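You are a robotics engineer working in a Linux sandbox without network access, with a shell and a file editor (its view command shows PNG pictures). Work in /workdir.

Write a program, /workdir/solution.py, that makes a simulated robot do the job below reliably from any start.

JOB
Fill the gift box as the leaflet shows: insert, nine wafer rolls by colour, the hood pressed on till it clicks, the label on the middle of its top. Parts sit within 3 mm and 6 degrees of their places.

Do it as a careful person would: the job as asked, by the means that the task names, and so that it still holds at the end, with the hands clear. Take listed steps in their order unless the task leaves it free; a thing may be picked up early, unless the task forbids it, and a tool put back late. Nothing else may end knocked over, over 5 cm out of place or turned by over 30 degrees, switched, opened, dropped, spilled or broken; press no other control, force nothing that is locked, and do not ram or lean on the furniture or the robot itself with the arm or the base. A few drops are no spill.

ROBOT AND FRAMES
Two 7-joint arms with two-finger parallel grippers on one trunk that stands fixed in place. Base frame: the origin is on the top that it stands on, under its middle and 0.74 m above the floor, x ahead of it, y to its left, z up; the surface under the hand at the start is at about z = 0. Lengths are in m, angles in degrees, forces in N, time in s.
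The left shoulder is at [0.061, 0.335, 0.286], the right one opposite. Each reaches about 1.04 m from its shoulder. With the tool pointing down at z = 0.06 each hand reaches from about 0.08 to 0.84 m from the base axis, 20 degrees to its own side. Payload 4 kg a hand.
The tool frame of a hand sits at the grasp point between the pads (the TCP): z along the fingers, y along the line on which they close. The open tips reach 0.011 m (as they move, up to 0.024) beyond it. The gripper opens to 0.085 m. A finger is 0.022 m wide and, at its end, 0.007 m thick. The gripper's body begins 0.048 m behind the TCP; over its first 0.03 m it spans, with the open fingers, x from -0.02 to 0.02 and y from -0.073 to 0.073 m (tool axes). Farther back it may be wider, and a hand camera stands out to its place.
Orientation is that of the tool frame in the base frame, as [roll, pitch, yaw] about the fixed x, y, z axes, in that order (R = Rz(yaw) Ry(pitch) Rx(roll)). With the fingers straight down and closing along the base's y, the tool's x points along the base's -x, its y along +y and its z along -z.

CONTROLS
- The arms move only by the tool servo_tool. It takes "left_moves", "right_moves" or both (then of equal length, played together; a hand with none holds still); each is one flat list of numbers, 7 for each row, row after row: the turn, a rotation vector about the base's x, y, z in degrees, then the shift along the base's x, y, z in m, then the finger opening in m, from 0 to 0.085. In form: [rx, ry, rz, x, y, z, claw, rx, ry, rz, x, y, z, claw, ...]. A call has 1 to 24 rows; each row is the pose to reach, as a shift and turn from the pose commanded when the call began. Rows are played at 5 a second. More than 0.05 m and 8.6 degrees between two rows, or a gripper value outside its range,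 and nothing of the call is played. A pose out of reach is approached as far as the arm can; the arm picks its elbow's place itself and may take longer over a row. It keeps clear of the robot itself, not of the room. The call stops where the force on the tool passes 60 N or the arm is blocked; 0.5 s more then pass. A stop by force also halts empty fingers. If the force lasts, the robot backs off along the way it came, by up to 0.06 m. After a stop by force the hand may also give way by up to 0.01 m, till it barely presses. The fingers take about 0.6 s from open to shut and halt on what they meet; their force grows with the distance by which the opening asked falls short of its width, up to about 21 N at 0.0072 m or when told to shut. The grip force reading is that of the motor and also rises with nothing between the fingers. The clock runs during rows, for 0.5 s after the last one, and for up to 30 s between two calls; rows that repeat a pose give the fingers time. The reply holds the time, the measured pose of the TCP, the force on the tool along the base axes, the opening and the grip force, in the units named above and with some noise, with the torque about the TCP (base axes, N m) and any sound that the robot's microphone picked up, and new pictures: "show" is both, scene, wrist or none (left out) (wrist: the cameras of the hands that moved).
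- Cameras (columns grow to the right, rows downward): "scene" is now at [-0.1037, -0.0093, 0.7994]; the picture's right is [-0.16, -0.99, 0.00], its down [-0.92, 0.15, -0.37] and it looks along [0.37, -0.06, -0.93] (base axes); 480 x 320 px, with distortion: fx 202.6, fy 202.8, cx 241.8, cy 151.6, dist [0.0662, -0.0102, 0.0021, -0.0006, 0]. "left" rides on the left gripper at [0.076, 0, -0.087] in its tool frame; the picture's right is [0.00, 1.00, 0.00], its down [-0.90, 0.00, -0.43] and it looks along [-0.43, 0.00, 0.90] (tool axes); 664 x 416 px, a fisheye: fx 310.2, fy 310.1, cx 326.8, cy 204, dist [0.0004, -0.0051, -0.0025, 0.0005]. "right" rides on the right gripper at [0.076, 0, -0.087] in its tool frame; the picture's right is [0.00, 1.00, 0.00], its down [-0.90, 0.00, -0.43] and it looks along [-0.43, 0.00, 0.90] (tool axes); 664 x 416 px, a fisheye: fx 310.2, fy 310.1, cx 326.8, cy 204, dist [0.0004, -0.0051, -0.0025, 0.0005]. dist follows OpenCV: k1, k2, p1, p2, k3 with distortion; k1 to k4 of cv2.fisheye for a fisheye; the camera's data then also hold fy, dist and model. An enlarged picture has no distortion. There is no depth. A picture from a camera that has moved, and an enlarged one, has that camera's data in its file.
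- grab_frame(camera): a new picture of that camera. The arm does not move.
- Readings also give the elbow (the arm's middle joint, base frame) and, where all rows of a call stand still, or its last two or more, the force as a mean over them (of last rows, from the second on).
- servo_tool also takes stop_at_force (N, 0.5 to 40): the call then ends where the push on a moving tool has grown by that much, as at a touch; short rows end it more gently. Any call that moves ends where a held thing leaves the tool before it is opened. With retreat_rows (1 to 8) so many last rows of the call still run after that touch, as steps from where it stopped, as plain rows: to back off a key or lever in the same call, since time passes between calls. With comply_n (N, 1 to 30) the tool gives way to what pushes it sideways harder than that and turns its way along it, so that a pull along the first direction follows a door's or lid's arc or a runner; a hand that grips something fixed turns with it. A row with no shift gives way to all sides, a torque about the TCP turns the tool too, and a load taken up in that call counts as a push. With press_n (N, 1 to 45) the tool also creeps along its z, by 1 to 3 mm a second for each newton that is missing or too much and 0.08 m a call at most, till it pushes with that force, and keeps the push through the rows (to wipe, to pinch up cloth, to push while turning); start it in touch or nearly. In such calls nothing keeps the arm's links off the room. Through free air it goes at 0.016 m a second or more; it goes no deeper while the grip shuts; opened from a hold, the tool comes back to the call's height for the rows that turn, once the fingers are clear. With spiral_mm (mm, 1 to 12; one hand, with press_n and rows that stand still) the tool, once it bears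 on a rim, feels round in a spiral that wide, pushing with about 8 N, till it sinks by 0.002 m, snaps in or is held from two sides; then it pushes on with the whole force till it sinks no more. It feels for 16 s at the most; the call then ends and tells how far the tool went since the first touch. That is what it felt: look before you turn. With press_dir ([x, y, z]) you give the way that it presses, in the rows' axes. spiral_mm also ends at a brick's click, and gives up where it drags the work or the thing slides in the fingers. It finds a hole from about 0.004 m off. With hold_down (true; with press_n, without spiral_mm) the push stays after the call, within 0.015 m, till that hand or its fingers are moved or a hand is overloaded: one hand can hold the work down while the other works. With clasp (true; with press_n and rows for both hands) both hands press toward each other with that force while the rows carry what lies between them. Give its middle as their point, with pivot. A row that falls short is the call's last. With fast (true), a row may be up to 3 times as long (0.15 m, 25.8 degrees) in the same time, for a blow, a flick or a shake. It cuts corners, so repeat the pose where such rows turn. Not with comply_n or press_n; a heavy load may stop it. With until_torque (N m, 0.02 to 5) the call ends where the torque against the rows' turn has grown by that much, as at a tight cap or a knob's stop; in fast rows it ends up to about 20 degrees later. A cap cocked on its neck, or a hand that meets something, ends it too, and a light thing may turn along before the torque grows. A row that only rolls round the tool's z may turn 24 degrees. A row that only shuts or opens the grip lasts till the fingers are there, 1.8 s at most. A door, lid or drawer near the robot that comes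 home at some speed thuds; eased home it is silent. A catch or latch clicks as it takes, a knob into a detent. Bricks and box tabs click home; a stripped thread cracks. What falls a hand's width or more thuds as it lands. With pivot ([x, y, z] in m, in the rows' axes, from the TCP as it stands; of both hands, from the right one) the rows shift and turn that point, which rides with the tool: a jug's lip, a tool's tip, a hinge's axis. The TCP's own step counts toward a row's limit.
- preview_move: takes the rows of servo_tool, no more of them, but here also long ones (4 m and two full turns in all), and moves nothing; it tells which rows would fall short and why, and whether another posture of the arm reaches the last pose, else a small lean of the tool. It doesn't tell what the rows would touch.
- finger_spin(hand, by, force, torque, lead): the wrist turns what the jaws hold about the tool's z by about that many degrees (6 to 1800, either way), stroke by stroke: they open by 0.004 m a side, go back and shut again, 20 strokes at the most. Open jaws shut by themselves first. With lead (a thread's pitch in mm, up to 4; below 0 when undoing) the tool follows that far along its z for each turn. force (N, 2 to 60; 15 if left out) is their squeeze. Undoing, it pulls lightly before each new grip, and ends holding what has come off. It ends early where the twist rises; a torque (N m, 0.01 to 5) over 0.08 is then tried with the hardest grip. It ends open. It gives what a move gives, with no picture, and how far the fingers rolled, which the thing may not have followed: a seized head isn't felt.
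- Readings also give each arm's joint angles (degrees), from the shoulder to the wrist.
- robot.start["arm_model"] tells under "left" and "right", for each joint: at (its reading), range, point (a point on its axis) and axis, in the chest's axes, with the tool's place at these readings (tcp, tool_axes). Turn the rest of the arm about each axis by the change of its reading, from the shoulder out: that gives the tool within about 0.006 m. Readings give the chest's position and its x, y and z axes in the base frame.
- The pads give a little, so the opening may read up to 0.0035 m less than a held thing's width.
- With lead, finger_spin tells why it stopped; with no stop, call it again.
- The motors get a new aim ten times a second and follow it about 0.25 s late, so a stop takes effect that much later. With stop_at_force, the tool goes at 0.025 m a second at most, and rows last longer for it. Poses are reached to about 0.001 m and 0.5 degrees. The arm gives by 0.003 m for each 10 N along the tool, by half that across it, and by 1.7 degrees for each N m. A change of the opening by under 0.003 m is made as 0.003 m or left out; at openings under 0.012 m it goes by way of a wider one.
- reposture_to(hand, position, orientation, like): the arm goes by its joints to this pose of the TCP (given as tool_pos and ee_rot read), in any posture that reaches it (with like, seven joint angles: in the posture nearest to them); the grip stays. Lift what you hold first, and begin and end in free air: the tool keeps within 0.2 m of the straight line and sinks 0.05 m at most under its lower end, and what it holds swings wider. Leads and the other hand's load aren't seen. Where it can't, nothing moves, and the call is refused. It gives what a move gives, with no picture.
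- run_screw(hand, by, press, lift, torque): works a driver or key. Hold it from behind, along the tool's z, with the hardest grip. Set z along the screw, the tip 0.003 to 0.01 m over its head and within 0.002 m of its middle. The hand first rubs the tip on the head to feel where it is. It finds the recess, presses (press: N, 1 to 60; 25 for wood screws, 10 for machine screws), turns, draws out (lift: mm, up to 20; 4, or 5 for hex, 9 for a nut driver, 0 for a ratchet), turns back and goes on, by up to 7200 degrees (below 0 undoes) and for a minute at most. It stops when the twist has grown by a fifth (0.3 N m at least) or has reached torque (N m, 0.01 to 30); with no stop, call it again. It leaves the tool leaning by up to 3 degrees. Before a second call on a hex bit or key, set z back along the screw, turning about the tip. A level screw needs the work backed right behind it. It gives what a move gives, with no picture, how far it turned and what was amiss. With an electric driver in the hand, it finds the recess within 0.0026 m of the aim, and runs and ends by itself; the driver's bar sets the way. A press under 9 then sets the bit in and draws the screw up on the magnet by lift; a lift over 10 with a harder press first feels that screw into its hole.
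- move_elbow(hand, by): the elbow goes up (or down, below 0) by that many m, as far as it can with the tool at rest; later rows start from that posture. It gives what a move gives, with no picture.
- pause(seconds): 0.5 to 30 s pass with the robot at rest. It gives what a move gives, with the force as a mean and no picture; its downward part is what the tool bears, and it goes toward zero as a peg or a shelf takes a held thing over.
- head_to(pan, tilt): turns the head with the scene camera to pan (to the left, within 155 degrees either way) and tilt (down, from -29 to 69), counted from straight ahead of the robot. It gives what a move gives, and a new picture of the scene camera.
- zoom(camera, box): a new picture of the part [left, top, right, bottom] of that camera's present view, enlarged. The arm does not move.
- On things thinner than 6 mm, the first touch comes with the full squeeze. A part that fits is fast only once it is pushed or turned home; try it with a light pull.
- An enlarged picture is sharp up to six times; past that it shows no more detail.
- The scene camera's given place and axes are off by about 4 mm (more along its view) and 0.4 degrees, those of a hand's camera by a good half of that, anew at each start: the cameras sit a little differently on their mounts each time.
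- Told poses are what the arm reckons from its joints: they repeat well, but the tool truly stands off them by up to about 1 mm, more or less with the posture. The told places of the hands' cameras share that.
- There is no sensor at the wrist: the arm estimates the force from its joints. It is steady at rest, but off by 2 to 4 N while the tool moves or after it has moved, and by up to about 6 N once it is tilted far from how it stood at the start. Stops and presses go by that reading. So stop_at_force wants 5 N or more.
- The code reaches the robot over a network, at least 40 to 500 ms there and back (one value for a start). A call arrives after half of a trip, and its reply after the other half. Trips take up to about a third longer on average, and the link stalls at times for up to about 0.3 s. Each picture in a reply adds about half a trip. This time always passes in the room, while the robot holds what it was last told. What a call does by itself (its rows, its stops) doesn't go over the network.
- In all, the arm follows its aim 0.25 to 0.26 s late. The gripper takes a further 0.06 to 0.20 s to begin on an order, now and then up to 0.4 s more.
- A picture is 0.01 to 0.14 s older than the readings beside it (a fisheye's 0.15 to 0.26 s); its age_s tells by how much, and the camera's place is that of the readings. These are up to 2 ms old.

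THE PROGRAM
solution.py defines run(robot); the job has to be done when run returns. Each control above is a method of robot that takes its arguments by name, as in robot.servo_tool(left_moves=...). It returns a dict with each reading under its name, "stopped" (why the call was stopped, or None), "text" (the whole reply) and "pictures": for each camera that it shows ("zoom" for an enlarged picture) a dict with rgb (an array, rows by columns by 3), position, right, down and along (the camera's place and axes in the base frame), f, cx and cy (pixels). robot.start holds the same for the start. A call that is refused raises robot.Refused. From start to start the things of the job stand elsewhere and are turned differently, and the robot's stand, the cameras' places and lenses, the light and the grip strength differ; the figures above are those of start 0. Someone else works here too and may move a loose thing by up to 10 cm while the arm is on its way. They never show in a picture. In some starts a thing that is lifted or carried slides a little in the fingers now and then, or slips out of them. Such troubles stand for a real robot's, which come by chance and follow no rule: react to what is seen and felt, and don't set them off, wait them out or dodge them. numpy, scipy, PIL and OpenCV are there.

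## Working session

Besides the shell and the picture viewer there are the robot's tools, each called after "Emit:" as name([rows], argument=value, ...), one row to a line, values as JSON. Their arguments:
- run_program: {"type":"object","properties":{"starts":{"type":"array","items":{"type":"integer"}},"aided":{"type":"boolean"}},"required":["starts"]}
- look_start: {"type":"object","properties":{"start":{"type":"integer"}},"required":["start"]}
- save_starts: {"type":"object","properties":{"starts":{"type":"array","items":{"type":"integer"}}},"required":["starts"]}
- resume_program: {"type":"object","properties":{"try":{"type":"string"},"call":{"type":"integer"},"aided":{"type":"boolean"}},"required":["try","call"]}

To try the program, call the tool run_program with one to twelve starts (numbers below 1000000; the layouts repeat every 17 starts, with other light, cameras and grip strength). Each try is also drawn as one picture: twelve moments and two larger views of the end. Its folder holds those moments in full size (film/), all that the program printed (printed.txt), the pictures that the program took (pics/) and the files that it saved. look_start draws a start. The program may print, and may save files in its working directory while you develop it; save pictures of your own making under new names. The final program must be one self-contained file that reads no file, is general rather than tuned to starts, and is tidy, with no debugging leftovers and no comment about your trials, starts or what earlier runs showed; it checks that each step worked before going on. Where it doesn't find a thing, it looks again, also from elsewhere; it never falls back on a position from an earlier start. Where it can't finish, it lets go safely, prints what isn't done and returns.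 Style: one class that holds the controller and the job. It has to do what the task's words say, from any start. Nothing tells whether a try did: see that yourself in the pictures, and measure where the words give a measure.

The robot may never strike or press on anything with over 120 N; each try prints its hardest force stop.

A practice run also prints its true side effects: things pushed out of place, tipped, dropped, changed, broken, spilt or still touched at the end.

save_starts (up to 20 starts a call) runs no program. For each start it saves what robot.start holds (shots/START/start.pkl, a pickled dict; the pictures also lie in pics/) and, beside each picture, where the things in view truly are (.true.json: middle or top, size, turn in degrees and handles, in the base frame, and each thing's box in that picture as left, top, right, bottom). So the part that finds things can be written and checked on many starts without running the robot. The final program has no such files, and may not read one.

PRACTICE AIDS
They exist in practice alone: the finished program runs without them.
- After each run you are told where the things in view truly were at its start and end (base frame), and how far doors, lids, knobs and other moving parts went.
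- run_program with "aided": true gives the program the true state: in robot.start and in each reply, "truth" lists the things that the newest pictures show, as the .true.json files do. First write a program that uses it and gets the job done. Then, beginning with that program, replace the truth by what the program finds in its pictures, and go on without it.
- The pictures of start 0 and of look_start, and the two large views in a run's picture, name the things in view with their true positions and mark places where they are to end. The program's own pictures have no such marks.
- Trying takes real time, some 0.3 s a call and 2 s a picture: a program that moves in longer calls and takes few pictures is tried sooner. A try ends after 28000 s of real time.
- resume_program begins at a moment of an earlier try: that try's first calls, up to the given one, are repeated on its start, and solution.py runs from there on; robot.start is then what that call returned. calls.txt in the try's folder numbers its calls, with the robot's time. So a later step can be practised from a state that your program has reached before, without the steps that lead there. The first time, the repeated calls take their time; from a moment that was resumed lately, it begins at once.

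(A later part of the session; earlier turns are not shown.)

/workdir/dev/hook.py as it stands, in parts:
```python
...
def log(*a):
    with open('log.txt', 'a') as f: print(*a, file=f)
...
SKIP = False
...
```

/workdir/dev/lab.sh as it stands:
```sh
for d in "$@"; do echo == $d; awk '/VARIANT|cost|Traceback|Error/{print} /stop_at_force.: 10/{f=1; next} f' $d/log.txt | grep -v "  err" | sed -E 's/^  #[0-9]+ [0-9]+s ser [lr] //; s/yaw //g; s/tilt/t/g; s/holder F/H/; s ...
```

```bash
cd /workdir
cat > dev/lg.sh <<'EOF'
# lg.sh run from_pattern : compact log
awk -v p="$2" '$0 ~ p {f=1} f' $1/log.txt | grep -v "  err" | sed -E 's/^  #([0-9]+) [0-9]+s ser /#\1 /; s/yaw //g; s/tilt/t/g; s/,//g; s/ \| +hood.*//; s/\{.*\}//' | awk '/^  T /{sub(/^  T +/,""); printf " %s", $0; next} {printf "\n%s", $0}' | sed -E 's/ +/ /g' | cut -c1-${3:-200}
EOF
bash dev/lg.sh runs/032_start0 "fetch_label" 215 | awk '/search label/{n++} n>=1' | head -75
```

```text
 z101 search label 0.71 [398.7 115.5 46.3|0.0 0.0 -165.0]
 z101 fit label 1.00 [398.0 115.5 47.0|0.0 0.0 -165.0] d [0.6 -0.2 0.7|0.0 0.0 0.0] 
#102 l [381.0 176.4 56.5] [-110.3 0.4 -165.0] F [-1.4 -1.0 1.6] g 16.0 0.0 
#103 l [389.6 149.3 56.5] [-109.4 -0.2 -165.0] F [-2.6 3.0 1.0] g 16.0 0.0 
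#104 l [389.3 148.2 56.6] [-109.6 0.0 -165.0] F [-2.0 0.8 3.1] g 0.3 13.5 label [400 111 48] -165.0 t 0 z [44 52]
#106 l [389.4 148.3 58.2] [-110.0 4.8 -166.7] F [-1.6 3.0 -2.2] g 1.7 15.3 label [400 111 50] -165.0 t 1 z [45 54]
#108 l [389.3 148.2 58.8] [-110.1 -3.9 -163.2] F [-3.0 1.4 -2.0] g 1.7 14.9 label [400 112 50] -165.0 t 1 z [45 55]
#110 l [389.7 148.5 58.6] [-110.2 3.6 -166.9] F [-3.2 3.6 -1.7] g 1.4 15.6 label [400 112 50] -165.0 t 1 z [45 54]
#112 l [389.8 148.0 58.7] [-110.0 -3.9 -163.1] F [-3.8 1.2 -1.1] g 1.7 14.5 label [401 112 50] -165.0 t 1 z [45 55]
#114 l [389.7 148.4 58.6] [-110.0 5.9 -167.6] F [-2.3 3.4 -0.1] g 2.0 15.3 label [400 112 50] -165.0 t 1 z [45 55]
#116 l [389.5 148.1 58.8] [-110.2 -5.8 -162.5] F [-4.8 2.7 -1.1] g 2.0 15.5 label [401 112 50] -165.0 t 1 z [45 55]
#118 l [389.4 148.3 58.7] [-110.2 6.0 -167.4] F [-1.6 2.2 -2.3] g 2.0 14.6 label [400 112 50] -165.0 t 1 z [46 55]
#120 l [389.5 148.0 58.7] [-109.9 -5.9 -162.6] F [-4.2 0.4 -1.7] g 2.0 15.5 label [401 112 50] -165.0 t 1 z [45 55]
#122 l [389.2 148.3 58.8] [-110.4 8.5 -168.4] F [-3.4 2.5 -1.0] g 2.7 16.2 label [400 112 51] -165.0 t 1 z [46 55]
#124 l [389.4 148.0 59.0] [-110.4 -8.6 -161.4] F [-2.3 1.3 -3.2] g 2.7 16.2 label [400 112 50] -165.0 t 1 z [45 56]
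#126 l [389.2 148.4 58.7] [-110.4 8.7 -168.8] F [-1.8 2.6 -1.7] g 2.7 16.2 label [400 112 50] -165.0 t 1 z [46 55]
#128 l [389.2 147.9 58.8] [-110.2 -8.6 -161.3] F [-3.6 0.6 -2.2] g 2.7 16.2 label [401 112 50] -165.0 t 1 z [45 56]
#130 l [389.4 148.5 58.8] [-110.5 11.1 -169.7] F [-2.9 4.2 -1.3] g 3.7 17.3 label [400 112 51] -165.0 t 1 z [46 55]
#132 l [390.1 147.7 59.5] [-110.3 -11.1 -160.3] F [-5.6 2.8 -2.1] g 3.7 17.9 label [401 112 51] -165.0 t 2 z [46 57]
#134 l [389.3 148.5 59.2] [-110.7 11.0 -169.7] F [-2.9 4.2 -1.7] g 3.7 17.2 label [400 112 51] -165.0 t 1 z [46 56]
#136 l [389.6 147.8 59.8] [-110.5 -10.7 -160.4] F [-4.4 2.9 -2.2] g 3.1 16.5 label [401 112 51] -165.0 t 2 z [46 57]
#138 l [389.1 148.6 59.3] [-111.1 14.6 -171.1] F [-2.1 4.7 -2.3] g 4.8 18.2 label [400 112 51] -165.0 t 1 z [46 56]
#140 l [389.3 148.1 59.8] [-110.7 -14.8 -158.9] F [-4.2 2.8 -2.9] g 4.4 18.5 label [401 112 51] -165.0 t 1 z [45 58]
#142 l [390.6 149.2 60.3] [-111.0 15.5 -171.2] F [-1.2 5.8 -1.6] g 0.3 13.7 label [401 113 54] -173.0 t 24 z [44 63]
#144 l [387.4 147.7 69.9] [-109.8 0.7 -164.8] F [-7.6 3.3 -6.2] g 0.3 13.8 label [400 112 58] -167.0 t 14 z [52 65]
#146 l [373.3 213.9 80.1] [-110.6 -0.1 -165.3] F [-2.7 -1.2 1.4] g 0.3 14.0 label [385 178 66] -167.0 t 22 z [57 75]
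#148 l [372.4 213.5 161.9] [-110.6 -0.2 -165.4] F [-3.0 -3.2 0.7] g 0.3 14.0 label [382 188 143] -167.0 t 107 z [120 167]
 #150 REFUSED reposture_to it found no way there; nothing moved
 #151 304s rep l [335.6 322.9 228.2] [-167.8 44.1 106.7] F [-2.4 -2.6 2.4] g 0.3 13.7 [-37 19 0 118 -35 76 -44] 
 #152 308s rep l [270.1 510.0 359.9] [179.8 0.0 40.0] F [-1.1 -1.3 -0.8] g 0.3 13.3 [-38 -5 2 101 0 83 0] 
#153 l [270.3 509.9 359.8] [179.8 0.0 40.0] F [-1.1 -1.3 -0.7] g 0.3 13.8 label [268 507 319] 40.0 t 91 z [294 344]
#155 r [405.9 97.7 36.1] [179.9 -0.1 166.3] F [-0.7 0.5 -1.0] g 70.0 20.4 label [268 508 319] 40.0 t 90 z [294 344]
#157 r [405.9 97.7 36.1] [179.9 -0.1 166.3] F [-0.6 0.3 -0.3] g 85.3 0.1 label [268 508 319] 40.0 t 90 z [294 344]
#159 r [406.1 97.7 137.7] [179.8 -0.1 166.3] F [-0.7 0.7 -0.8] g 85.3 0.0 label [268 508 319] 40.0 t 90 z [294 344]
 #161 324s rep r [320.1 -340.0 400.1] [179.8 -0.1 0.0] F [-1.6 0.9 -0.6] g 85.3 0.0 [0 -7 1 96 0 91 1] 
#162 r [320.2 -340.0 400.0] [-179.7 -0.1 0.0] F [-1.4 0.2 -0.6] g 85.3 0.0 label [268 508 319] 40.0 t 90 z [294 344]
 #164 334s rep l [270.6 18.0 163.1] [-110.3 -0.1 131.1] F [-3.4 -1.7 3.2] g 0.3 14.0 [15 49 0 106 -51 83 -109] 
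#165 l [270.5 18.1 162.6] [-109.5 0.0 131.0] F [-2.2 -2.1 3.1] g 0.3 13.5 label [243 -9 149] 128.0 t 21 z [140 158]
#167 r [320.2 -339.9 399.9] [-179.7 -0.1 0.0] F [-1.3 0.3 -0.5] g 0.0 17.3 label [243 -9 149] 128.0 t 21 z [140 158]
 #169 346s rep r [231.6 -15.2 239.4] [-179.9 0.0 -138.8] F [-1.0 1.2 -0.2] g 0.0 17.2 [58 11 -2 107 0 61 159] 
#170 r [231.5 -15.3 239.6] [180.0 0.0 -138.8] F [-0.7 1.3 -0.3] g 0.0 17.4 label [243 -9 149] 128.0 t 21 z [140 158]
 z172 search label 0.60 [242.6 -9.4 148.8|-0.0 19.6 -139.0]
 z172 fit label 0.85 [244.5 -8.3 148.0|-0.0 19.6 -139.0] d [-1.8 0.4 -1.5|0.0 0.0 -0.0] 
 z172 fit insert 0.90 [247.0 -3.0 3.9|0.0 0.0 115.7] d [0.0 -0.2 -0.1|0.0 0.0 -0.0] 
#173 l [271.8 23.0 123.1] [-109.6 0.0 131.0] F [-4.5 -2.6 3.6] g 0.3 13.5 label [244 -5 110] 128.0 t 21 z [101 118]
#175 r [231.4 -15.7 179.8] [179.7 0.1 -139.3] F [-2.1 0.0 -0.2] g 0.0 17.1 label [244 -5 110] 128.0 t 21 z [101 118]
 z177 search label 0.47 [244.2 -4.5 108.0|-0.0 19.6 -139.0]
 z177 fit label 0.98 [246.3 -2.8 107.1|-0.0 19.6 -139.0] d [-2.2 0.1 -1.7|0.0 0.0 -0.0] 
 z177 fit insert 0.91 [247.0 -3.1 4.0|0.0 0.0 115.7] d [-0.0 -0.0 0.0|0.0 0.0 0.0] 
#178 l [271.4 23.0 120.4] [-109.6 0.0 131.0] F [-3.5 -1.6 4.1] g 0.3 13.9 label [244 -5 107] 128.0 t 21 z [98 115]
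#180 r [231.8 -15.6 128.0] [179.8 0.0 -138.9] F [-2.1 1.2 -0.3] g 0.0 17.2 label [244 -4 106] 128.0 t 25 z [96 117]
#182 r [232.5 -14.5 121.0] [-179.9 0.1 -138.9] F [-0.9 0.2 9.5] g 0.0 11.3 ['right_still pressing with: 10'] label [244 -3 109] 128.0 t 55 z [96 123]
#184 l [271.0 22.2 123.1] [-109.7 0.1 131.0] F [-2.9 -0.2 2.0] g 7.1 0.1 ['right_still pressing with: 10'] label [246 -2 107] 128.0 t 33 z [96 118]
#186 l [282.0 30.9 123.1] [-109.7 0.1 131.0] F [-3.9 -2.7 3.0] g 7.1 0.1 ['right_still pressing with: 10'] label [248 -1 97] 128.0 t 3 z [96 98]
#188 l [302.5 47.8 127.0] [-109.7 0.1 131.0] F [-3.3 -2.0 2.9] g 7.1 0.0 ['right_still pressing with: 10'] label [248 -1 97] 128.0 t 3 z [96 98]
#190 r [231.2 -15.1 151.4] [-179.9 -0.3 -138.9] F [-1.3 0.1 -2.3] g 0.0 16.7 label [248 -1 96] 128.0 t 0 z [96 97]
#192 r [232.1 -16.0 179.6] [179.8 0.0 -138.9] F [-1.2 0.5 -2.2] g 0.0 17.0 label [248 -1 96] 128.0 t 0 z [96 97]
 z194 search label 0.25 [249.3 -0.7 96.0|0.0 0.0 -138.9]
 z194 fit label 1.00 [247.9 -1.0 96.8|0.0 0.0 -138.9] d [1.3 -0.7 0.9|0.0 0.0 -0.0] 
! place_label: the label is not where it should be
> let_go #194 []
#195 l [301.3 47.8 126.8] [-109.7 0.1 131.0] F [-3.4 -1.8 2.3] g 17.3 0.2 
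#196 l [301.3 48.1 163.8] [-109.9 0.1 131.0] F [-4.3 -2.2 2.7] g 17.3 0.0 
#197 r [231.9 -16.1 179.4] [-179.9 0.3 -138.9] F [-2.1 0.6 -2.1] g 9.9 0.0 
> survey #197 []
 #198 381s rep l [270.5 510.4 360.0] [180.0 0.0 39.9] F [-0.4 -1.2 0.3] g 17.3 0.1 [-42 -4 -1 101 0 83 1] 
#199 l [270.5 510.4 359.9] [-179.9 0.0 39.9] F [-0.4 -1.1 0.3] g 17.3 0.1 
 #200 391s rep r [320.4 -339.8 399.8] [179.9 -0.2 0.2] F [-0.7 1.7 -0.3] g 9.9 0.1 [-1 -7 0 96 0 90 2] 
#201 r [319.4 -339.7 399.7] [179.9 0.3 -0.2] F [-0.4 0.5 -0.3] g 9.9 0.1 
 z203 search insert 0.49 [242.5 -9.0 4.0|0.0 0.0 117.0]
 z206 search insert 0.50 [242.5 -9.0 4.0|0.0 0.0 116.0]
 z203 search rack 0.89 [262.0 -228.0 0.0|0.0 0.0 -90.0]
 z207 search rack 0.91 [262.0 -228.0 0.0|0.0 0.0 -90.0]
 z203 search block 0.41 [532.0 -105.0 0.0|0.0 0.0 -72.0]
 z208 search block 0.42 [531.5 -103.6 0.0|0.0 0.0 -70.0]
```

```bash
cd /workdir; ls; wc -l dev/parts/*.py
```

```text
dev
pics
runs
shots
solution.py
start0
  139 dev/parts/a_head.py
  310 dev/parts/b_motion.py
  284 dev/parts/c_vision.py
  673 dev/parts/d_job.py
 1406 total
```

```bash
cd /workdir; cat dev/parts/d_job.py
```

```text
    # ------------------------------------------------------------------ knowing where things are

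    def corners(self, name, pose, margin=0.0):
        length, width, height = SIZE[name]
        return carry(pose, list(product((-length / 2 - margin, length / 2 + margin), (-width / 2 - margin, width / 2 + margin),
                                        (0, 0.02 if name == 'hood' else height))))

    def balls(self, name):
        """Balls that cover a thing that can be carried, in its own frame. A roll's origin is its top."""
        if name in FILLING:
            return chain((0, 0, -0.002), (0, 0, 0.008 - ROLL_LENGTH), 0.0088, 14)
        if name == 'label':
            return np.c_[arc((0, 0, 0), LABEL_RADIUS - 0.003, 0, 330, 12)[0], np.full(12, 0.003)]
        if name == 'block':
            feet = [(x, y, 0.012, 0.012) for x, y in product((-0.026, 0, 0.026), (-0.021, 0, 0.021))]
            return np.r_[feet, moved(frame(LABEL_ON_BLOCK), self.balls('label'))]
        length, width, height = SIZE[name]
        radius = min(width, height) / 2
        return np.concatenate([chain((radius / 2 - length / 2, y, z), (length / 2 - radius / 2, y, z), radius, 12)
                               for y in {radius - width / 2, width / 2 - radius} for z in {radius, height - radius}])

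    def hole(self, index):
        """The pose of a hole's mouth."""
        return self.at['insert'] @ frame((*HOLES[index], SIZE['insert'][2]))

    def note(self, name, pose):
        """Note where a thing is; what has been put together moves as one."""
        joined = ['base'] + [part for part in SEAT if part in self.done]
        if name in joined and name in self.at:
            change = pose @ inv(self.at[name])
            self.at.update({part: change @ self.at[part] for part in joined})
        self.at[name] = pose

    def survey(self):
        """Find the things with the head camera, the arms out of its way."""
        for hand in HANDS:
            self.park(hand)
        wanted = {'base': range(0, 180, 3), 'insert': range(0, 360, 3), 'hood': range(0, 180, 2),
                  'rack': range(-135, -45, 3), 'block': range(0, 360, 6)}
        for step, hidden in (('insert', 'base'), ('hood', 'hood')):
            if step in self.done:
                del wanted[hidden]
        for pan, tilt in ((0, 60), (15, 66), (-15, 54)):
            self.lens['scene'] = self.call('head_to', pan=pan, tilt=tilt)['pictures']['scene']
            shots = [self.look('scene', np.array(list(product((0.08, 0.56), (y - 0.24, y + 0.24), (0,)))))
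                     for y in (0, -0.34, 0.34)]
            for name, yaws in list(wanted.items()):
                pose = self.search(shots, name, frame((0.31, 0, SEAT[name] if name in self.done else 0)), (0.23, 0.5), yaws)[0]
                close = self.look('scene', self.corners(name, pose, 0.04))
                pose, score = self.search([close], name, pose, 0.01, range(-4, 5))
                if score > self.sure(name):
                    self.note(name, pose)
                    del wanted[name]
                    if name == 'rack':
                        self.stock = self.rack_colours([close], pose)
            if 'leaflet' not in self.at:
                shot = self.look('scene', np.array(list(product((0.35, 0.8), (-0.45, 0.45), (0,)))))
                self.at['leaflet'] = self.search([shot], 'leaflet', frame((0.62, 0, 0)), (0.2, 0.3), range(-123, -56, 3))[0]
            if not wanted:
                return
        raise RuntimeError('not found: ' + ', '.join(wanted))

    def sure(self, name):
        """The least score at which a thing counts as found; rolls and hood hide much of the insert."""
        return SURE[name] * (0.5 if name == 'insert' and self.filled else 1)

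    def fit_insert(self, shot, pose, slack):
        """Fit the insert's outline where the rolls in it leave it in view."""
        view = SimpleNamespace(**{**vars(shot), 'hidden': shot.hidden.copy()})
        for index in self.filled:
            shaft = chain((*HOLES[index], 0.042), (*HOLES[index], 0.086), 0.0105, 9)
            self.hide(view, moved(pose, shaft))
        return self.fit([view], 'insert', pose, slack)

    def measure(self, hand, name, shot=None, wide=True):
        """Measure a standing thing from where the hand is, seeking it all around if it has been moved."""
        guess = self.at[name]
        level = frame(guess[:3, 3], yaw_of(guess))
        for reach, turn in ((0.03, 12), (0.13, 180 if name in ('insert', 'block') else 90))[:1 + wide]:
            if shot is None or reach > 0.1:
                shot = self.look(hand, self.corners(name, guess, reach - 0.005))
            pose, score = self.search([shot], name, level, reach, range(-turn, turn + 1, 2 if name == 'hood' else 3))
            if score < 0.8 * self.sure(name):
                continue
            share, slack = 1, (0.005, 0.005, 0, 0, 0, 3)
            if name == 'rack':
                self.stock = self.rack_colours([shot], pose)
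            elif name == 'insert':
                pose, share = self.fit_insert(shot, pose, slack)
            elif hand in self.calibrated:
                pose, share = self.fit([shot], name, pose, slack)
            if share > 0.45:
                return self.note(name, pose)
        raise RuntimeError(f'the {name} is not where it was')

    def measure_box(self, hand, shot):
        """Measure the box in a picture. Returns whether it was still about where it was thought to be."""
        before = self.at['base']
        if 'insert' not in self.done:
            self.measure(hand, 'base', shot)
        else:
            pose, share = self.fit_insert(shot, self.at['insert'], (0.003, 0.003, 0.0003, 0, 0, 1.5))
            if share > 0.6:
                self.note('insert', pose)
            else:
                self.measure(hand, 'insert', shot)
        distance, angle = apart(before, self.at['base'])
        return distance < 0.012 and angle < 8

    def view_from_above(self, hand, name, height=0.15, twists=(0, 60, -60, 120, -120)):
        """Bring the hand's camera over a thing; twists are the wrist's angles to choose from."""
        self.park(OTHER[hand])
        place = self.at[name][:3, 3] * (1, 1, 0)
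        heading = np.degrees(np.arctan2(*(place - self.arm[hand].shoulder)[1::-1]))
        views = [frame(place + (0, 0, z), heading + 180 + turn) @ DOWN
                 for z in (height, height + 0.07) for turn in twists]
        costs = [self.effort(hand, view, OPEN, rise=0) + rank for rank, view in enumerate(views)]
        self.go(hand, views[int(np.argmin(costs))], OPEN)

    def calibrate(self, hand):
        """Fit the camera's true place on the hand from three views of the base."""
        shots, places = [], []
        for turn, height in ((0, 0.2), (120, 0.14), (-120, 0.14)):
            self.view_from_above(hand, 'base', height, (turn, turn + 20, turn - 20))
            shots.append(self.look(hand, self.corners('base', self.at['base'], 0.03)))
            self.measure(hand, 'base', shots[-1])
            places.append(self.at['base'])
        if max(apart(places[0], place)[0] for place in places) > 0.015:
            raise RuntimeError('the base was moved meanwhile')
        self.at['base'], share = self.fit(shots, 'base', places[0], (0.005, 0.005, 0, 0, 0, 3), 0.007, True)
        if share < 0.7:
            raise RuntimeError(f'the {hand} camera could not be calibrated')
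        self.calibrated.add(hand)

    # ------------------------------------------------------------------ holding things

    def take(self, hand, name, pose):
        """Note the pose of a thing that the hand holds, and where it was first taken."""
        home = self.held[hand].home if self.held[hand] else pose
        self.homes.setdefault(name, home)
        self.held[hand] = SimpleNamespace(name=name, inside=inv(self.tool(hand)) @ pose, home=home)
        self.load[hand] = moved(self.held[hand].inside, self.balls(name))

    def held_pose(self, hand):
        return self.tool(hand) @ self.held[hand].inside

    def tool_for(self, hand, pose):
        """The tool's pose that brings the held thing to this pose."""
        return pose @ inv(self.held[hand].inside)

    def seize(self, hand, name, pose, claw):
        """Close the fingers on a thing at this pose."""
        self.grip(hand, claw)
        if self.reading[hand + '_finger_gap'] < claw + 0.0005:
            raise RuntimeError(f'the fingers closed on nothing ({name})')
        self.take(hand, name, pose)

    def pick(self, hand, name, hold, width, squeeze):
        """Grip a standing thing by this hold. Returns False, and leaves it, if it is found to have been moved."""
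        claw, planned = width + 0.014, self.at[name]
        self.park(OTHER[hand])
        self.go(hand, self.aloft(hand, planned @ hold, OPEN), OPEN)
        self.measure(hand, name)
        if name == 'insert' and apart(planned, self.at['hood'])[0] < 0.2:
            with suppress(RuntimeError):
                self.measure(hand, 'hood', wide=False)
        if apart(planned, self.at[name])[0] > 0.02 or self.effort(hand, self.at[name] @ hold, claw, (name,)) > 400:
            return False
        planned = self.at[name]
        self.glide(hand, raised(planned @ hold, 0.045), claw=min(claw + 0.008, OPEN), step=0.02)
        self.measure(hand, name)
        if apart(planned, self.at[name])[0] > 0.004:
            return False
        self.glide(hand, raised(self.at[name] @ hold, 0.04), claw=claw)
        if self.move(hand, self.at[name] @ hold, step=0.005, stop_at_force=10):
            raise RuntimeError(f'the fingers met something on the way to the {name}')
        self.seize(hand, name, self.at[name], width - squeeze)
        del self.at[name]
        return True

    def release(self, hand, claw):
        self.grip(hand, claw)
        self.held[hand], self.load[hand] = None, np.zeros((0, 4))

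    def free_spot(self, hand):
        """A pose on the table, near where the held part came from, with room for the fingers around it."""
        held, best = self.held[hand], (np.inf, None)
        things = [box for name, box in self.obstacles().items() if name != 'table']
        for radius in (0, 0.02, 0.04, 0.06, 0.09):
            for offset in arc((0, 0, 0), radius, 0, 330, 12 if radius else 1)[0]:
                spot = frame(held.home[:3, 3] * (1, 1, 0) + offset, yaw_of(held.home))
                gaps = np.array([clearance(moved(spot, self.balls(held.name)), *box) for box in things])
                cost = 400 * radius + 2000 * (ramp(gaps, 0.05, 0) ** 2).sum()
                if cost < best[0]:
                    cost += self.effort(hand, self.tool_for(hand, spot), self.claw[hand], ('table',))
                    best = min(best, (cost, spot), key=lambda choice: choice[0])
        return held.home if best[1] is None else best[1]

    def put_down(self, hand):
        """Set the held thing down safely: a part on the table, a roll or the label where it came from."""
        held = self.held[hand]
        spot = self.free_spot(hand) if held.name in SEAT else held.home
        self.go(hand, self.aloft(hand, self.tool_for(hand, spot), self.claw[hand]))
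        self.move(hand, self.tool_for(hand, raised(spot, 0.0015)), step=0.005, stop_at_force=7)
        if held.name in SEAT:
            self.at[held.name] = spot
        self.release(hand, self.claw[hand] + 0.015)
        self.rise(hand)

    # ------------------------------------------------------------------ insert and hood

    def hold_on(self, name, yaw, lean, offset):
        """The tool's pose, in the part's own frame, that holds the insert or hood across its width."""
        _, width, height = SIZE[name]
        depth = {'insert': 0.0115, 'hood': 0.028}[name] - 0.011 * abs(np.sin(np.radians(lean)))
        return self.pinch(frame((offset, 0, height - depth)), yaw, lean, width)

    def seat(self, name, turn):
        return self.at['base'] @ frame((0, 0, SEAT[name]), turn)

    def plan_part(self, name):
        """Choose the hand, its hold and the way round in which the part goes onto the base; None if none does."""
        claw, best = SIZE[name][1] + 0.014, (400, None)
        touch = (name, 'base', 'filling', 'insert') if name == 'hood' else (name, 'base')
        offsets = (0, 0.012, -0.012, 0.025, -0.025, 0.04, -0.04, 0.055, -0.055)
        for hand in HANDS:
            rival = self.parked(OTHER[hand])
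            for offset, lean, yaw in product(offsets, (0, 8, -8, 15, -15, 22, 30, 38), (0, 180)):
                cost = abs(lean) + 600 * abs(offset)
                if cost < best[0]:
                    hold = self.hold_on(name, yaw, lean, offset)
                    cost += self.effort(hand, self.at[name] @ hold, claw, (name,), rival)
                    for turn in (0, 180) if cost < best[0] else ():
                        total = cost + self.effort(hand, self.seat(name, turn) @ hold, claw, touch, rival)
                        if total < best[0]:
                            best = (total, (hand, hold, turn))
        return best[1]

    def fetch_part(self, name):
        """Pick up the insert or hood. Returns the hand, and the way round in which the part is to go."""
        for _ in range(5):
            plan = self.plan_part(name)
            if plan is None and name == 'insert':
                self.put_down(self.fetch_part('hood')[0])
                plan = self.plan_part(name)
            if plan is None:
                raise RuntimeError(f'no hand can take the {name}')
            hand, hold, turn = plan
            if self.pick(hand, name, hold, SIZE[name][1], SQUEEZE):
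                self.glide(hand, raised(self.tool(hand), 0.02), step=0.008, rest=0)
                return hand, turn
        raise RuntimeError(f'the {name} does not stay in its place')

    def see_part(self, hand):
        """Measure the held part and the box in one picture. Returns whether the box has stayed."""
        name, pose = self.held[hand].name, self.held_pose(hand)
        shot = self.look(hand, np.r_[self.corners(name, pose, 0.005), self.corners('base', self.at['base'], 0.01)])
        pose, share = self.fit([shot], name, pose, (0.004, 0.002, 0.003, 0.5, 3, 1))
        if share < 0.45:
            raise RuntimeError(f'the {name} is not in the hand as it should be')
        self.take(hand, name, pose)
        if name == 'insert':
            self.hide_solid(shot, self.corners(name, pose, 0.002))
        return self.measure_box(hand, shot)

    def aim_part(self, hand, turn):
        """Hold the part beside the box, where both are seen."""
        name, claw = self.held[hand].name, self.claw[hand]
        for _ in range(3):
            views = [self.aloft(hand, self.tool_for(hand, self.seat(name, turn) @ frame((0, side, 0))), claw)
                     for side in np.multiply((1, -1), 0.1 if name == 'insert' else 0.13)]
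            self.go(hand, min(views, key=lambda view: self.effort(hand, view, claw, rise=0)))
            if self.see_part(hand):
< truncated lines 275-416 >
...          if not self.see_roll(hand, index):
                continue
            self.glide(hand, foot_at(0.005, True), step=0.006)
            if not (self.move(hand, foot_at(-0.002, True), foot_at(-0.005), step=0.0015, stop_at_force=6)
                    or self.move(hand, foot_at(ROLL_SHOWS - ROLL_LENGTH + 0.004), step=0.003, stop_at_force=6)):
                return
        raise RuntimeError('the roll does not go into its hole')

    def place_rolls(self, colour):
        self.view_from_above('right', 'rack', 0.19)
        self.measure('right', 'rack')
        while set(FILLING[colour]) - self.filled:
            self.place_roll(colour)

    # ------------------------------------------------------------------ label

    def label_hold(self, flip):
        """The tool's pose that pinches the label's edge, in the label's frame, whose x runs along the fingers."""
        return self.pinch(frame((-0.011, 0, 0), pitch=-90), flip, 0, 0)

    def label_bent(self, block):
        """The pose of the label on this block, with its overhang bent up to the angle at which it is laid."""
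        return block @ frame(LABEL_ON_BLOCK, 90) @ frame((-0.008, 0, 0.0005), pitch=LABEL_TILT) @ frame((0.008, 0, 0))

    def drawn_back(self, pose, by):
        """The tool's pose moved level, against the way that the fingers point."""
        way = pose[:3, 2] * (1, 1, 0)
        return shifted(pose, -by * way / norm(way))

    def hood_top(self, heading):
        return self.at['hood'] @ frame((0, 0, SIZE['hood'][2]), heading)

    def label_goal(self, heading):
        """The held label's pose, with x along the fingers, when its far edge meets the hood."""
        return self.hood_top(heading) @ frame((LABEL_RADIUS, 0, 0.0005), pitch=LABEL_TILT) @ frame((-LABEL_RADIUS, 0, 0))

    def plan_laying(self, hand, inside):
        """Choose the heading from which the hand lays the label, and the other hand's pose that pins it."""
        presser, options, best = OTHER[hand], [], (400, None, None)
        for heading in (side + turn for side in (90, 270) for turn in range(-45, 46, 15)):
            pose = self.label_goal(heading) @ inv(inside)
            costs = [self.effort(hand, self.drawn_back(pose, by), 0.006, ('hood', 'filling'), self.parked(presser), 0.05)
                     for by in (0, 0.04)]
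            options.append((max(costs) + 0.2 * abs(heading % 180 - 90) + 12 * (heading % 180 != 90), heading, pose))
        for cost, heading, pose in sorted(options, key=lambda option: option[0]):
            if cost < best[0]:
                rival = self.arm_balls(hand, self.posture(hand, pose, 0.006, ('hood', 'filling'), self.parked(presser))[1], 0.006)
                for lean, yaw in product((0, 8, -8, 16, -16), range(0, 360, 30)):
                    total = cost + abs(lean) + 0.04 * abs(yaw - 180)
                    if total < best[0]:
                        pin = self.pinch(frame((0.02, 0, 0)), yaw, lean, 0)
                        total += self.effort(presser, self.hood_top(heading) @ pin, 0, ('hood', 'filling'), rival)
                        best = min(best, (total, heading, pin), key=lambda choice: choice[0])
        return best

    def slide_way(self, start, end):
        """Poses that slide a held block just above the table from start to end, and turn it at the end."""
        return [raised(pose, 0.004) for pose in (start, frame(end[:3, 3], yaw_of(start)), end)]

    def slide_cost(self, hand, hold, spot):
        """The cost of the tightest place on the block's way to a spot."""
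        way = self.slide_way(self.at['block'], spot)
        things = [box for name, box in self.obstacles().items() if name not in ('table', 'block')]
        poses = [blend(a, b, share) for a, b in zip(way, way[1:]) for share in (0.2, 0.4, 0.6, 0.8, 1)]
        if min(clearance(moved(pose, self.balls('block')), *box) for pose in poses for box in things) < 0.003:
            return np.inf
        rival = self.parked(OTHER[hand])
        costs, joints = zip(*[self.posture(hand, pose @ hold, SIZE['block'][0], ('block',), rival) for pose in poses])
        return max(costs) if max(costs) < 400 and abs(np.diff(joints, axis=0)).max() < 60 else np.inf

    def plan_peeling(self):
        """Choose the hand that holds the block, its hold, the spot where it offers the label, and the pinch."""
        home, best = self.at['block'], (400, None)
        spots = sorted(((300 * np.hypot(x, y) + 0.15 * abs(turn), frame(home[:3, 3] + (x, y, 0), yaw_of(home) + turn))
                        for x, y, turn in product((0, -0.03, -0.06), np.arange(-4, 5) * 0.03, range(-120, 121, 20))),
                       key=lambda spot: spot[0])
        for holder in HANDS:
            hand, holds = OTHER[holder], []
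            for yaw, lean, back in product((-90, 90), (0, 10, -10, 20, -20), (-0.014, -0.004, 0.006)):
                hold = self.pinch(frame((0, back, 0.02)), yaw, lean, SIZE['block'][0])
                holds.append((abs(lean) + 600 * (back + 0.014) + self.effort(holder, home @ hold, OPEN, ('block',), self.parked(hand)), hold))
            holds.sort(key=lambda hold: hold[0])
            for flip in (90, -90):
                laying = self.plan_laying(hand, inv(self.label_hold(flip)))[0]
                for moving, spot in spots:
                    cost, grasp = laying + moving, self.label_bent(spot) @ self.label_hold(flip)
                    if cost + holds[0][0] > best[0] or cost + holds[0][0] + self.effort(
                            hand, grasp, 0.016, ('block',), self.parked(holder), 0.08) > best[0]:
                        continue
                    for holding, hold in holds[:12]:
                        effort, joints = self.posture(holder, spot @ hold, SIZE['block'][0], ('block',), self.parked(hand))
                        if cost + holding + effort < best[0]:
                            rival = self.arm_balls(holder, joints, SIZE['block'][0])
                            way = [raised(self.drawn_back(grasp, back), up) for back, up in product((0, 0.07), (0, 0.02))]
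                            way += [self.aloft(hand, way[2], 0.016), grasp @ frame(yaw=18), grasp @ frame(yaw=-18)]
                            total = cost + holding + max(self.posture(hand, pose, 0.016, ('block',), rival)[0] for pose in way)
                            if total + effort < best[0]:
                                total += self.slide_cost(holder, hold, spot)
                                best = min(best, (total, (holder, hold, spot, flip)), key=lambda choice: choice[0])
        if best[1] is None:
            raise RuntimeError('the hands find no way to peel the label off')
        return best[1]

    def slide_block(self, hand, way):
        """Slide the held block along a way, and set it on the table."""
        self.glide(hand, *[self.tool_for(hand, pose) for pose in way + [raised(way[-1], -0.004)]], step=0.012)

    def peel(self, hand, grasp):
        """Rock the pinched label till it comes off its liner, which a straight pull does not achieve.

        While it sticks, each tilt pries the fingers apart. It is kept lifted, so that it can't stick again.
        """
        for angle, side in product((6, 8, 11, 14, 18, 24), (1, -1, 1, -1)):
            rocked = raised(grasp, 0.0022 + 0.00015 * angle) @ frame(yaw=side * angle)
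            if self.move(hand, rocked, rest=3):
                break
            self.aim[hand] = rocked[:3, 3]
            if self.reading[hand + '_finger_gap'] < 0.0009:
                return self.glide(hand, raised(rocked, 0.004), raised(grasp, 0.016), step=0.004)
        raise RuntimeError('the label does not come off')

    def fetch_label(self):
        """Peel the label off while the other hand holds its block. Returns the hand that has the label."""
        for _ in range(5):
            holder, hold, spot, flip = self.plan_peeling()
            if self.pick(holder, 'block', hold, SIZE['block'][0], 0.008):
                break
        else:
            raise RuntimeError('the block does not stay in its place')
        hand, home = OTHER[holder], self.homes['block']
        self.slide_block(holder, self.slide_way(self.held_pose(holder), spot))
        grasp = self.label_bent(spot) @ self.label_hold(flip)
        self.go(hand, self.aloft(hand, self.drawn_back(grasp, 0.07), 0.016), 0.016)
        label = self.find_label(hand, spot @ frame(LABEL_ON_BLOCK), 0.01)[0]
        grasp = self.label_bent(label @ inv(frame(LABEL_ON_BLOCK))) @ self.label_hold(flip)
        self.glide(hand, self.drawn_back(grasp, 0.07), self.drawn_back(grasp, 0.03), step=0.015)
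        if self.move(hand, grasp, step=0.005, stop_at_force=10):
            raise RuntimeError('the fingers met something on the way to the label')
        self.grip(hand, 0)
        self.peel(hand, grasp)
        self.take(hand, 'label', self.tool(hand) @ inv(self.label_hold(flip)))
        self.glide(hand, raised(self.drawn_back(grasp, 0.07), 0.02), step=0.01, rest=0)
        self.park(hand)
        self.slide_block(holder, self.slide_way(home, spot)[::-1])
        self.at['block'] = home
        self.release(holder, OPEN)
        self.rise(holder)
        return hand

    def find_label(self, hand, guess, reach, around=np.zeros((0, 3))):
        """Measure the label near a pose, in a picture that also takes in these points around it."""
        other = OTHER[hand]
        shot = self.look(hand, np.r_[around, carry(guess, self.balls('label')[:, :3] * 2)])
        self.hide(shot, moved(self.tool(other), self.hand_balls(self.claw[other]) + (0, 0, 0, 0.003)))
        pose, score = self.search([shot], 'label', guess, reach, [0])
        pose, share = self.fit([shot], 'label', pose, (0.002, 0.002, 0.001, 0, 0, 0), 0.0015)
        if score < 0.35 or share < 0.4:
            raise RuntimeError('the label is not where it should be')
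        return pose, shot

    def see_label(self, presser, guess, reach):
        """Measure the label near a pose, and the box, in one picture of the pressing hand."""
        pose, shot = self.find_label(presser, guess, reach, self.corners('base', self.at['base'], 0.01))
        self.hide_solid(shot, carry(pose, self.balls('label')[:, :3] * 1.25))
        return pose, self.measure_box(presser, shot)

    def place_label(self):
        hand = self.fetch_label()
        presser = OTHER[hand]
        for _ in range(3):
            self.park(presser)
            _, heading, pin = self.plan_laying(hand, self.held[hand].inside)
            if heading is None:
                raise RuntimeError('the hands cannot meet over the hood')
            self.go(hand, self.aloft(hand, self.tool_for(hand, self.label_goal(heading)), 0))
            self.go(presser, raised(self.hood_top(heading) @ pin, 0.12), 0)
            label, stayed = self.see_label(presser, self.held_pose(hand), 0.015)
            if stayed:
                break
        else:
            raise RuntimeError('the box does not stay in its place')
        # The two arms' readings differ a little, so the label is steered by what the pressing hand sees.
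        for height in (0.004, 0):
            way = raised(self.label_goal(heading), height)[:3, 3] - label[:3, 3]
            self.glide(hand, shifted(self.tool(hand), way), step=0.008)
            label = shifted(label, way)
            if height:
                self.glide(presser, raised(self.hood_top(heading) @ pin, 0.06), step=0.02)
                label = self.see_label(presser, label, 0.005)[0]
        self.glide(presser, raised(self.hood_top(heading) @ pin, 0.008), step=0.01)
        self.move(presser, rest=9, press_n=10, hold_down=True, press_dir=[0, 0, -1])
        self.move(hand, raised(self.tool(hand), 0.003), claw=0.007, rest=3)
        self.held[hand], self.load[hand] = None, np.zeros((0, 4))
        self.move(hand, self.drawn_back(self.tool(hand), 0.014), step=0.002, rest=0)
        self.move(hand, raised(self.drawn_back(self.tool(hand), 0.026), 0.004), step=0.005, rest=0)
        self.move(presser, raised(self.tool(presser), 0.035), step=0.005)
        self.glide(presser, raised(self.hood_top(heading) @ pin, 0.06), step=0.02)
        label = self.see_label(presser, self.hood_top(heading), 0.012)[0]
        for spot in ((0, 0, 0), (-0.015, 0, 0), (0, 0.015, 0), (0, -0.015, 0)):
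            self.press(presser, self.hood_top(heading) @ frame(spot) @ frame((-0.02, 0, 0)) @ pin, 10)
        self.glide(presser, raised(self.hood_top(heading) @ pin, 0.06), step=0.02)
        label = self.see_label(presser, self.hood_top(heading), 0.012)[0]
        if apart(label, self.hood_top(heading))[0] > 0.003:
            print('The label is off the middle of the hood.')

    # ------------------------------------------------------------------ the job

    def unfold(self):
        """Lift both hands and bring the elbows up."""
        for hand in HANDS:
            pose = self.tool(hand)
            out = pose[:2, 3] - self.arm[hand].shoulder[:2]
            pose[:3, 3] = *(pose[:2, 3] - out * max(0, 1 - 0.4 / norm(out))), 0.38
            self.move(hand, raised(self.tool(hand), max(0, 0.33 - self.tool(hand)[2, 3])), pose, rest=0)
            if abs(self.joints(hand)[2]) > 20:
                self.call('move_elbow', hand=hand, by=0.25)

    def let_go(self):
        """Put down what the hands still hold, and lift them clear."""
        for hand in HANDS:
            if self.held[hand] and self.reading[hand + '_finger_gap'] > self.claw[hand] + 0.0005:
                self.put_down(hand)
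            elif self.held[hand] or self.claw[hand] < 0.02:
                self.release(hand, self.claw[hand] + 0.01)
            self.rise(hand)

    def attempt(self, step, *arguments):
        """Do a step, beginning anew with a look around each time it goes wrong. Returns whether it is done."""
        for tries in range(4):
            try:
                if tries or not self.at:
                    self.let_go()
                    self.survey()
                step(*arguments)
                return True
            except (RuntimeError, self.robot.Refused) as trouble:
                print(f'Trouble: {trouble}.')
        return False

    def run(self):
        steps = {'left camera': (self.calibrate, 'left'), 'right camera': (self.calibrate, 'right'),
                 'insert': (self.place_insert,), **{colour + ' rolls': (self.place_rolls, colour) for colour in FILLING},
                 'hood': (self.place_hood,), 'label': (self.place_label,)}
        self.unfold()
        for name, step in steps.items():
            if not self.attempt(*step):
                break
            self.done.append(name)
        with suppress(RuntimeError, self.robot.Refused):
            self.let_go()
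            for hand in HANDS:
                self.park(hand)
        undone = [name for name in steps if name not in self.done]
        print('Not done: ' + ', '.join(undone) if undone else 'The gift box is filled, shut and labelled.')


def run(robot):
    GiftBox(robot).run()
```

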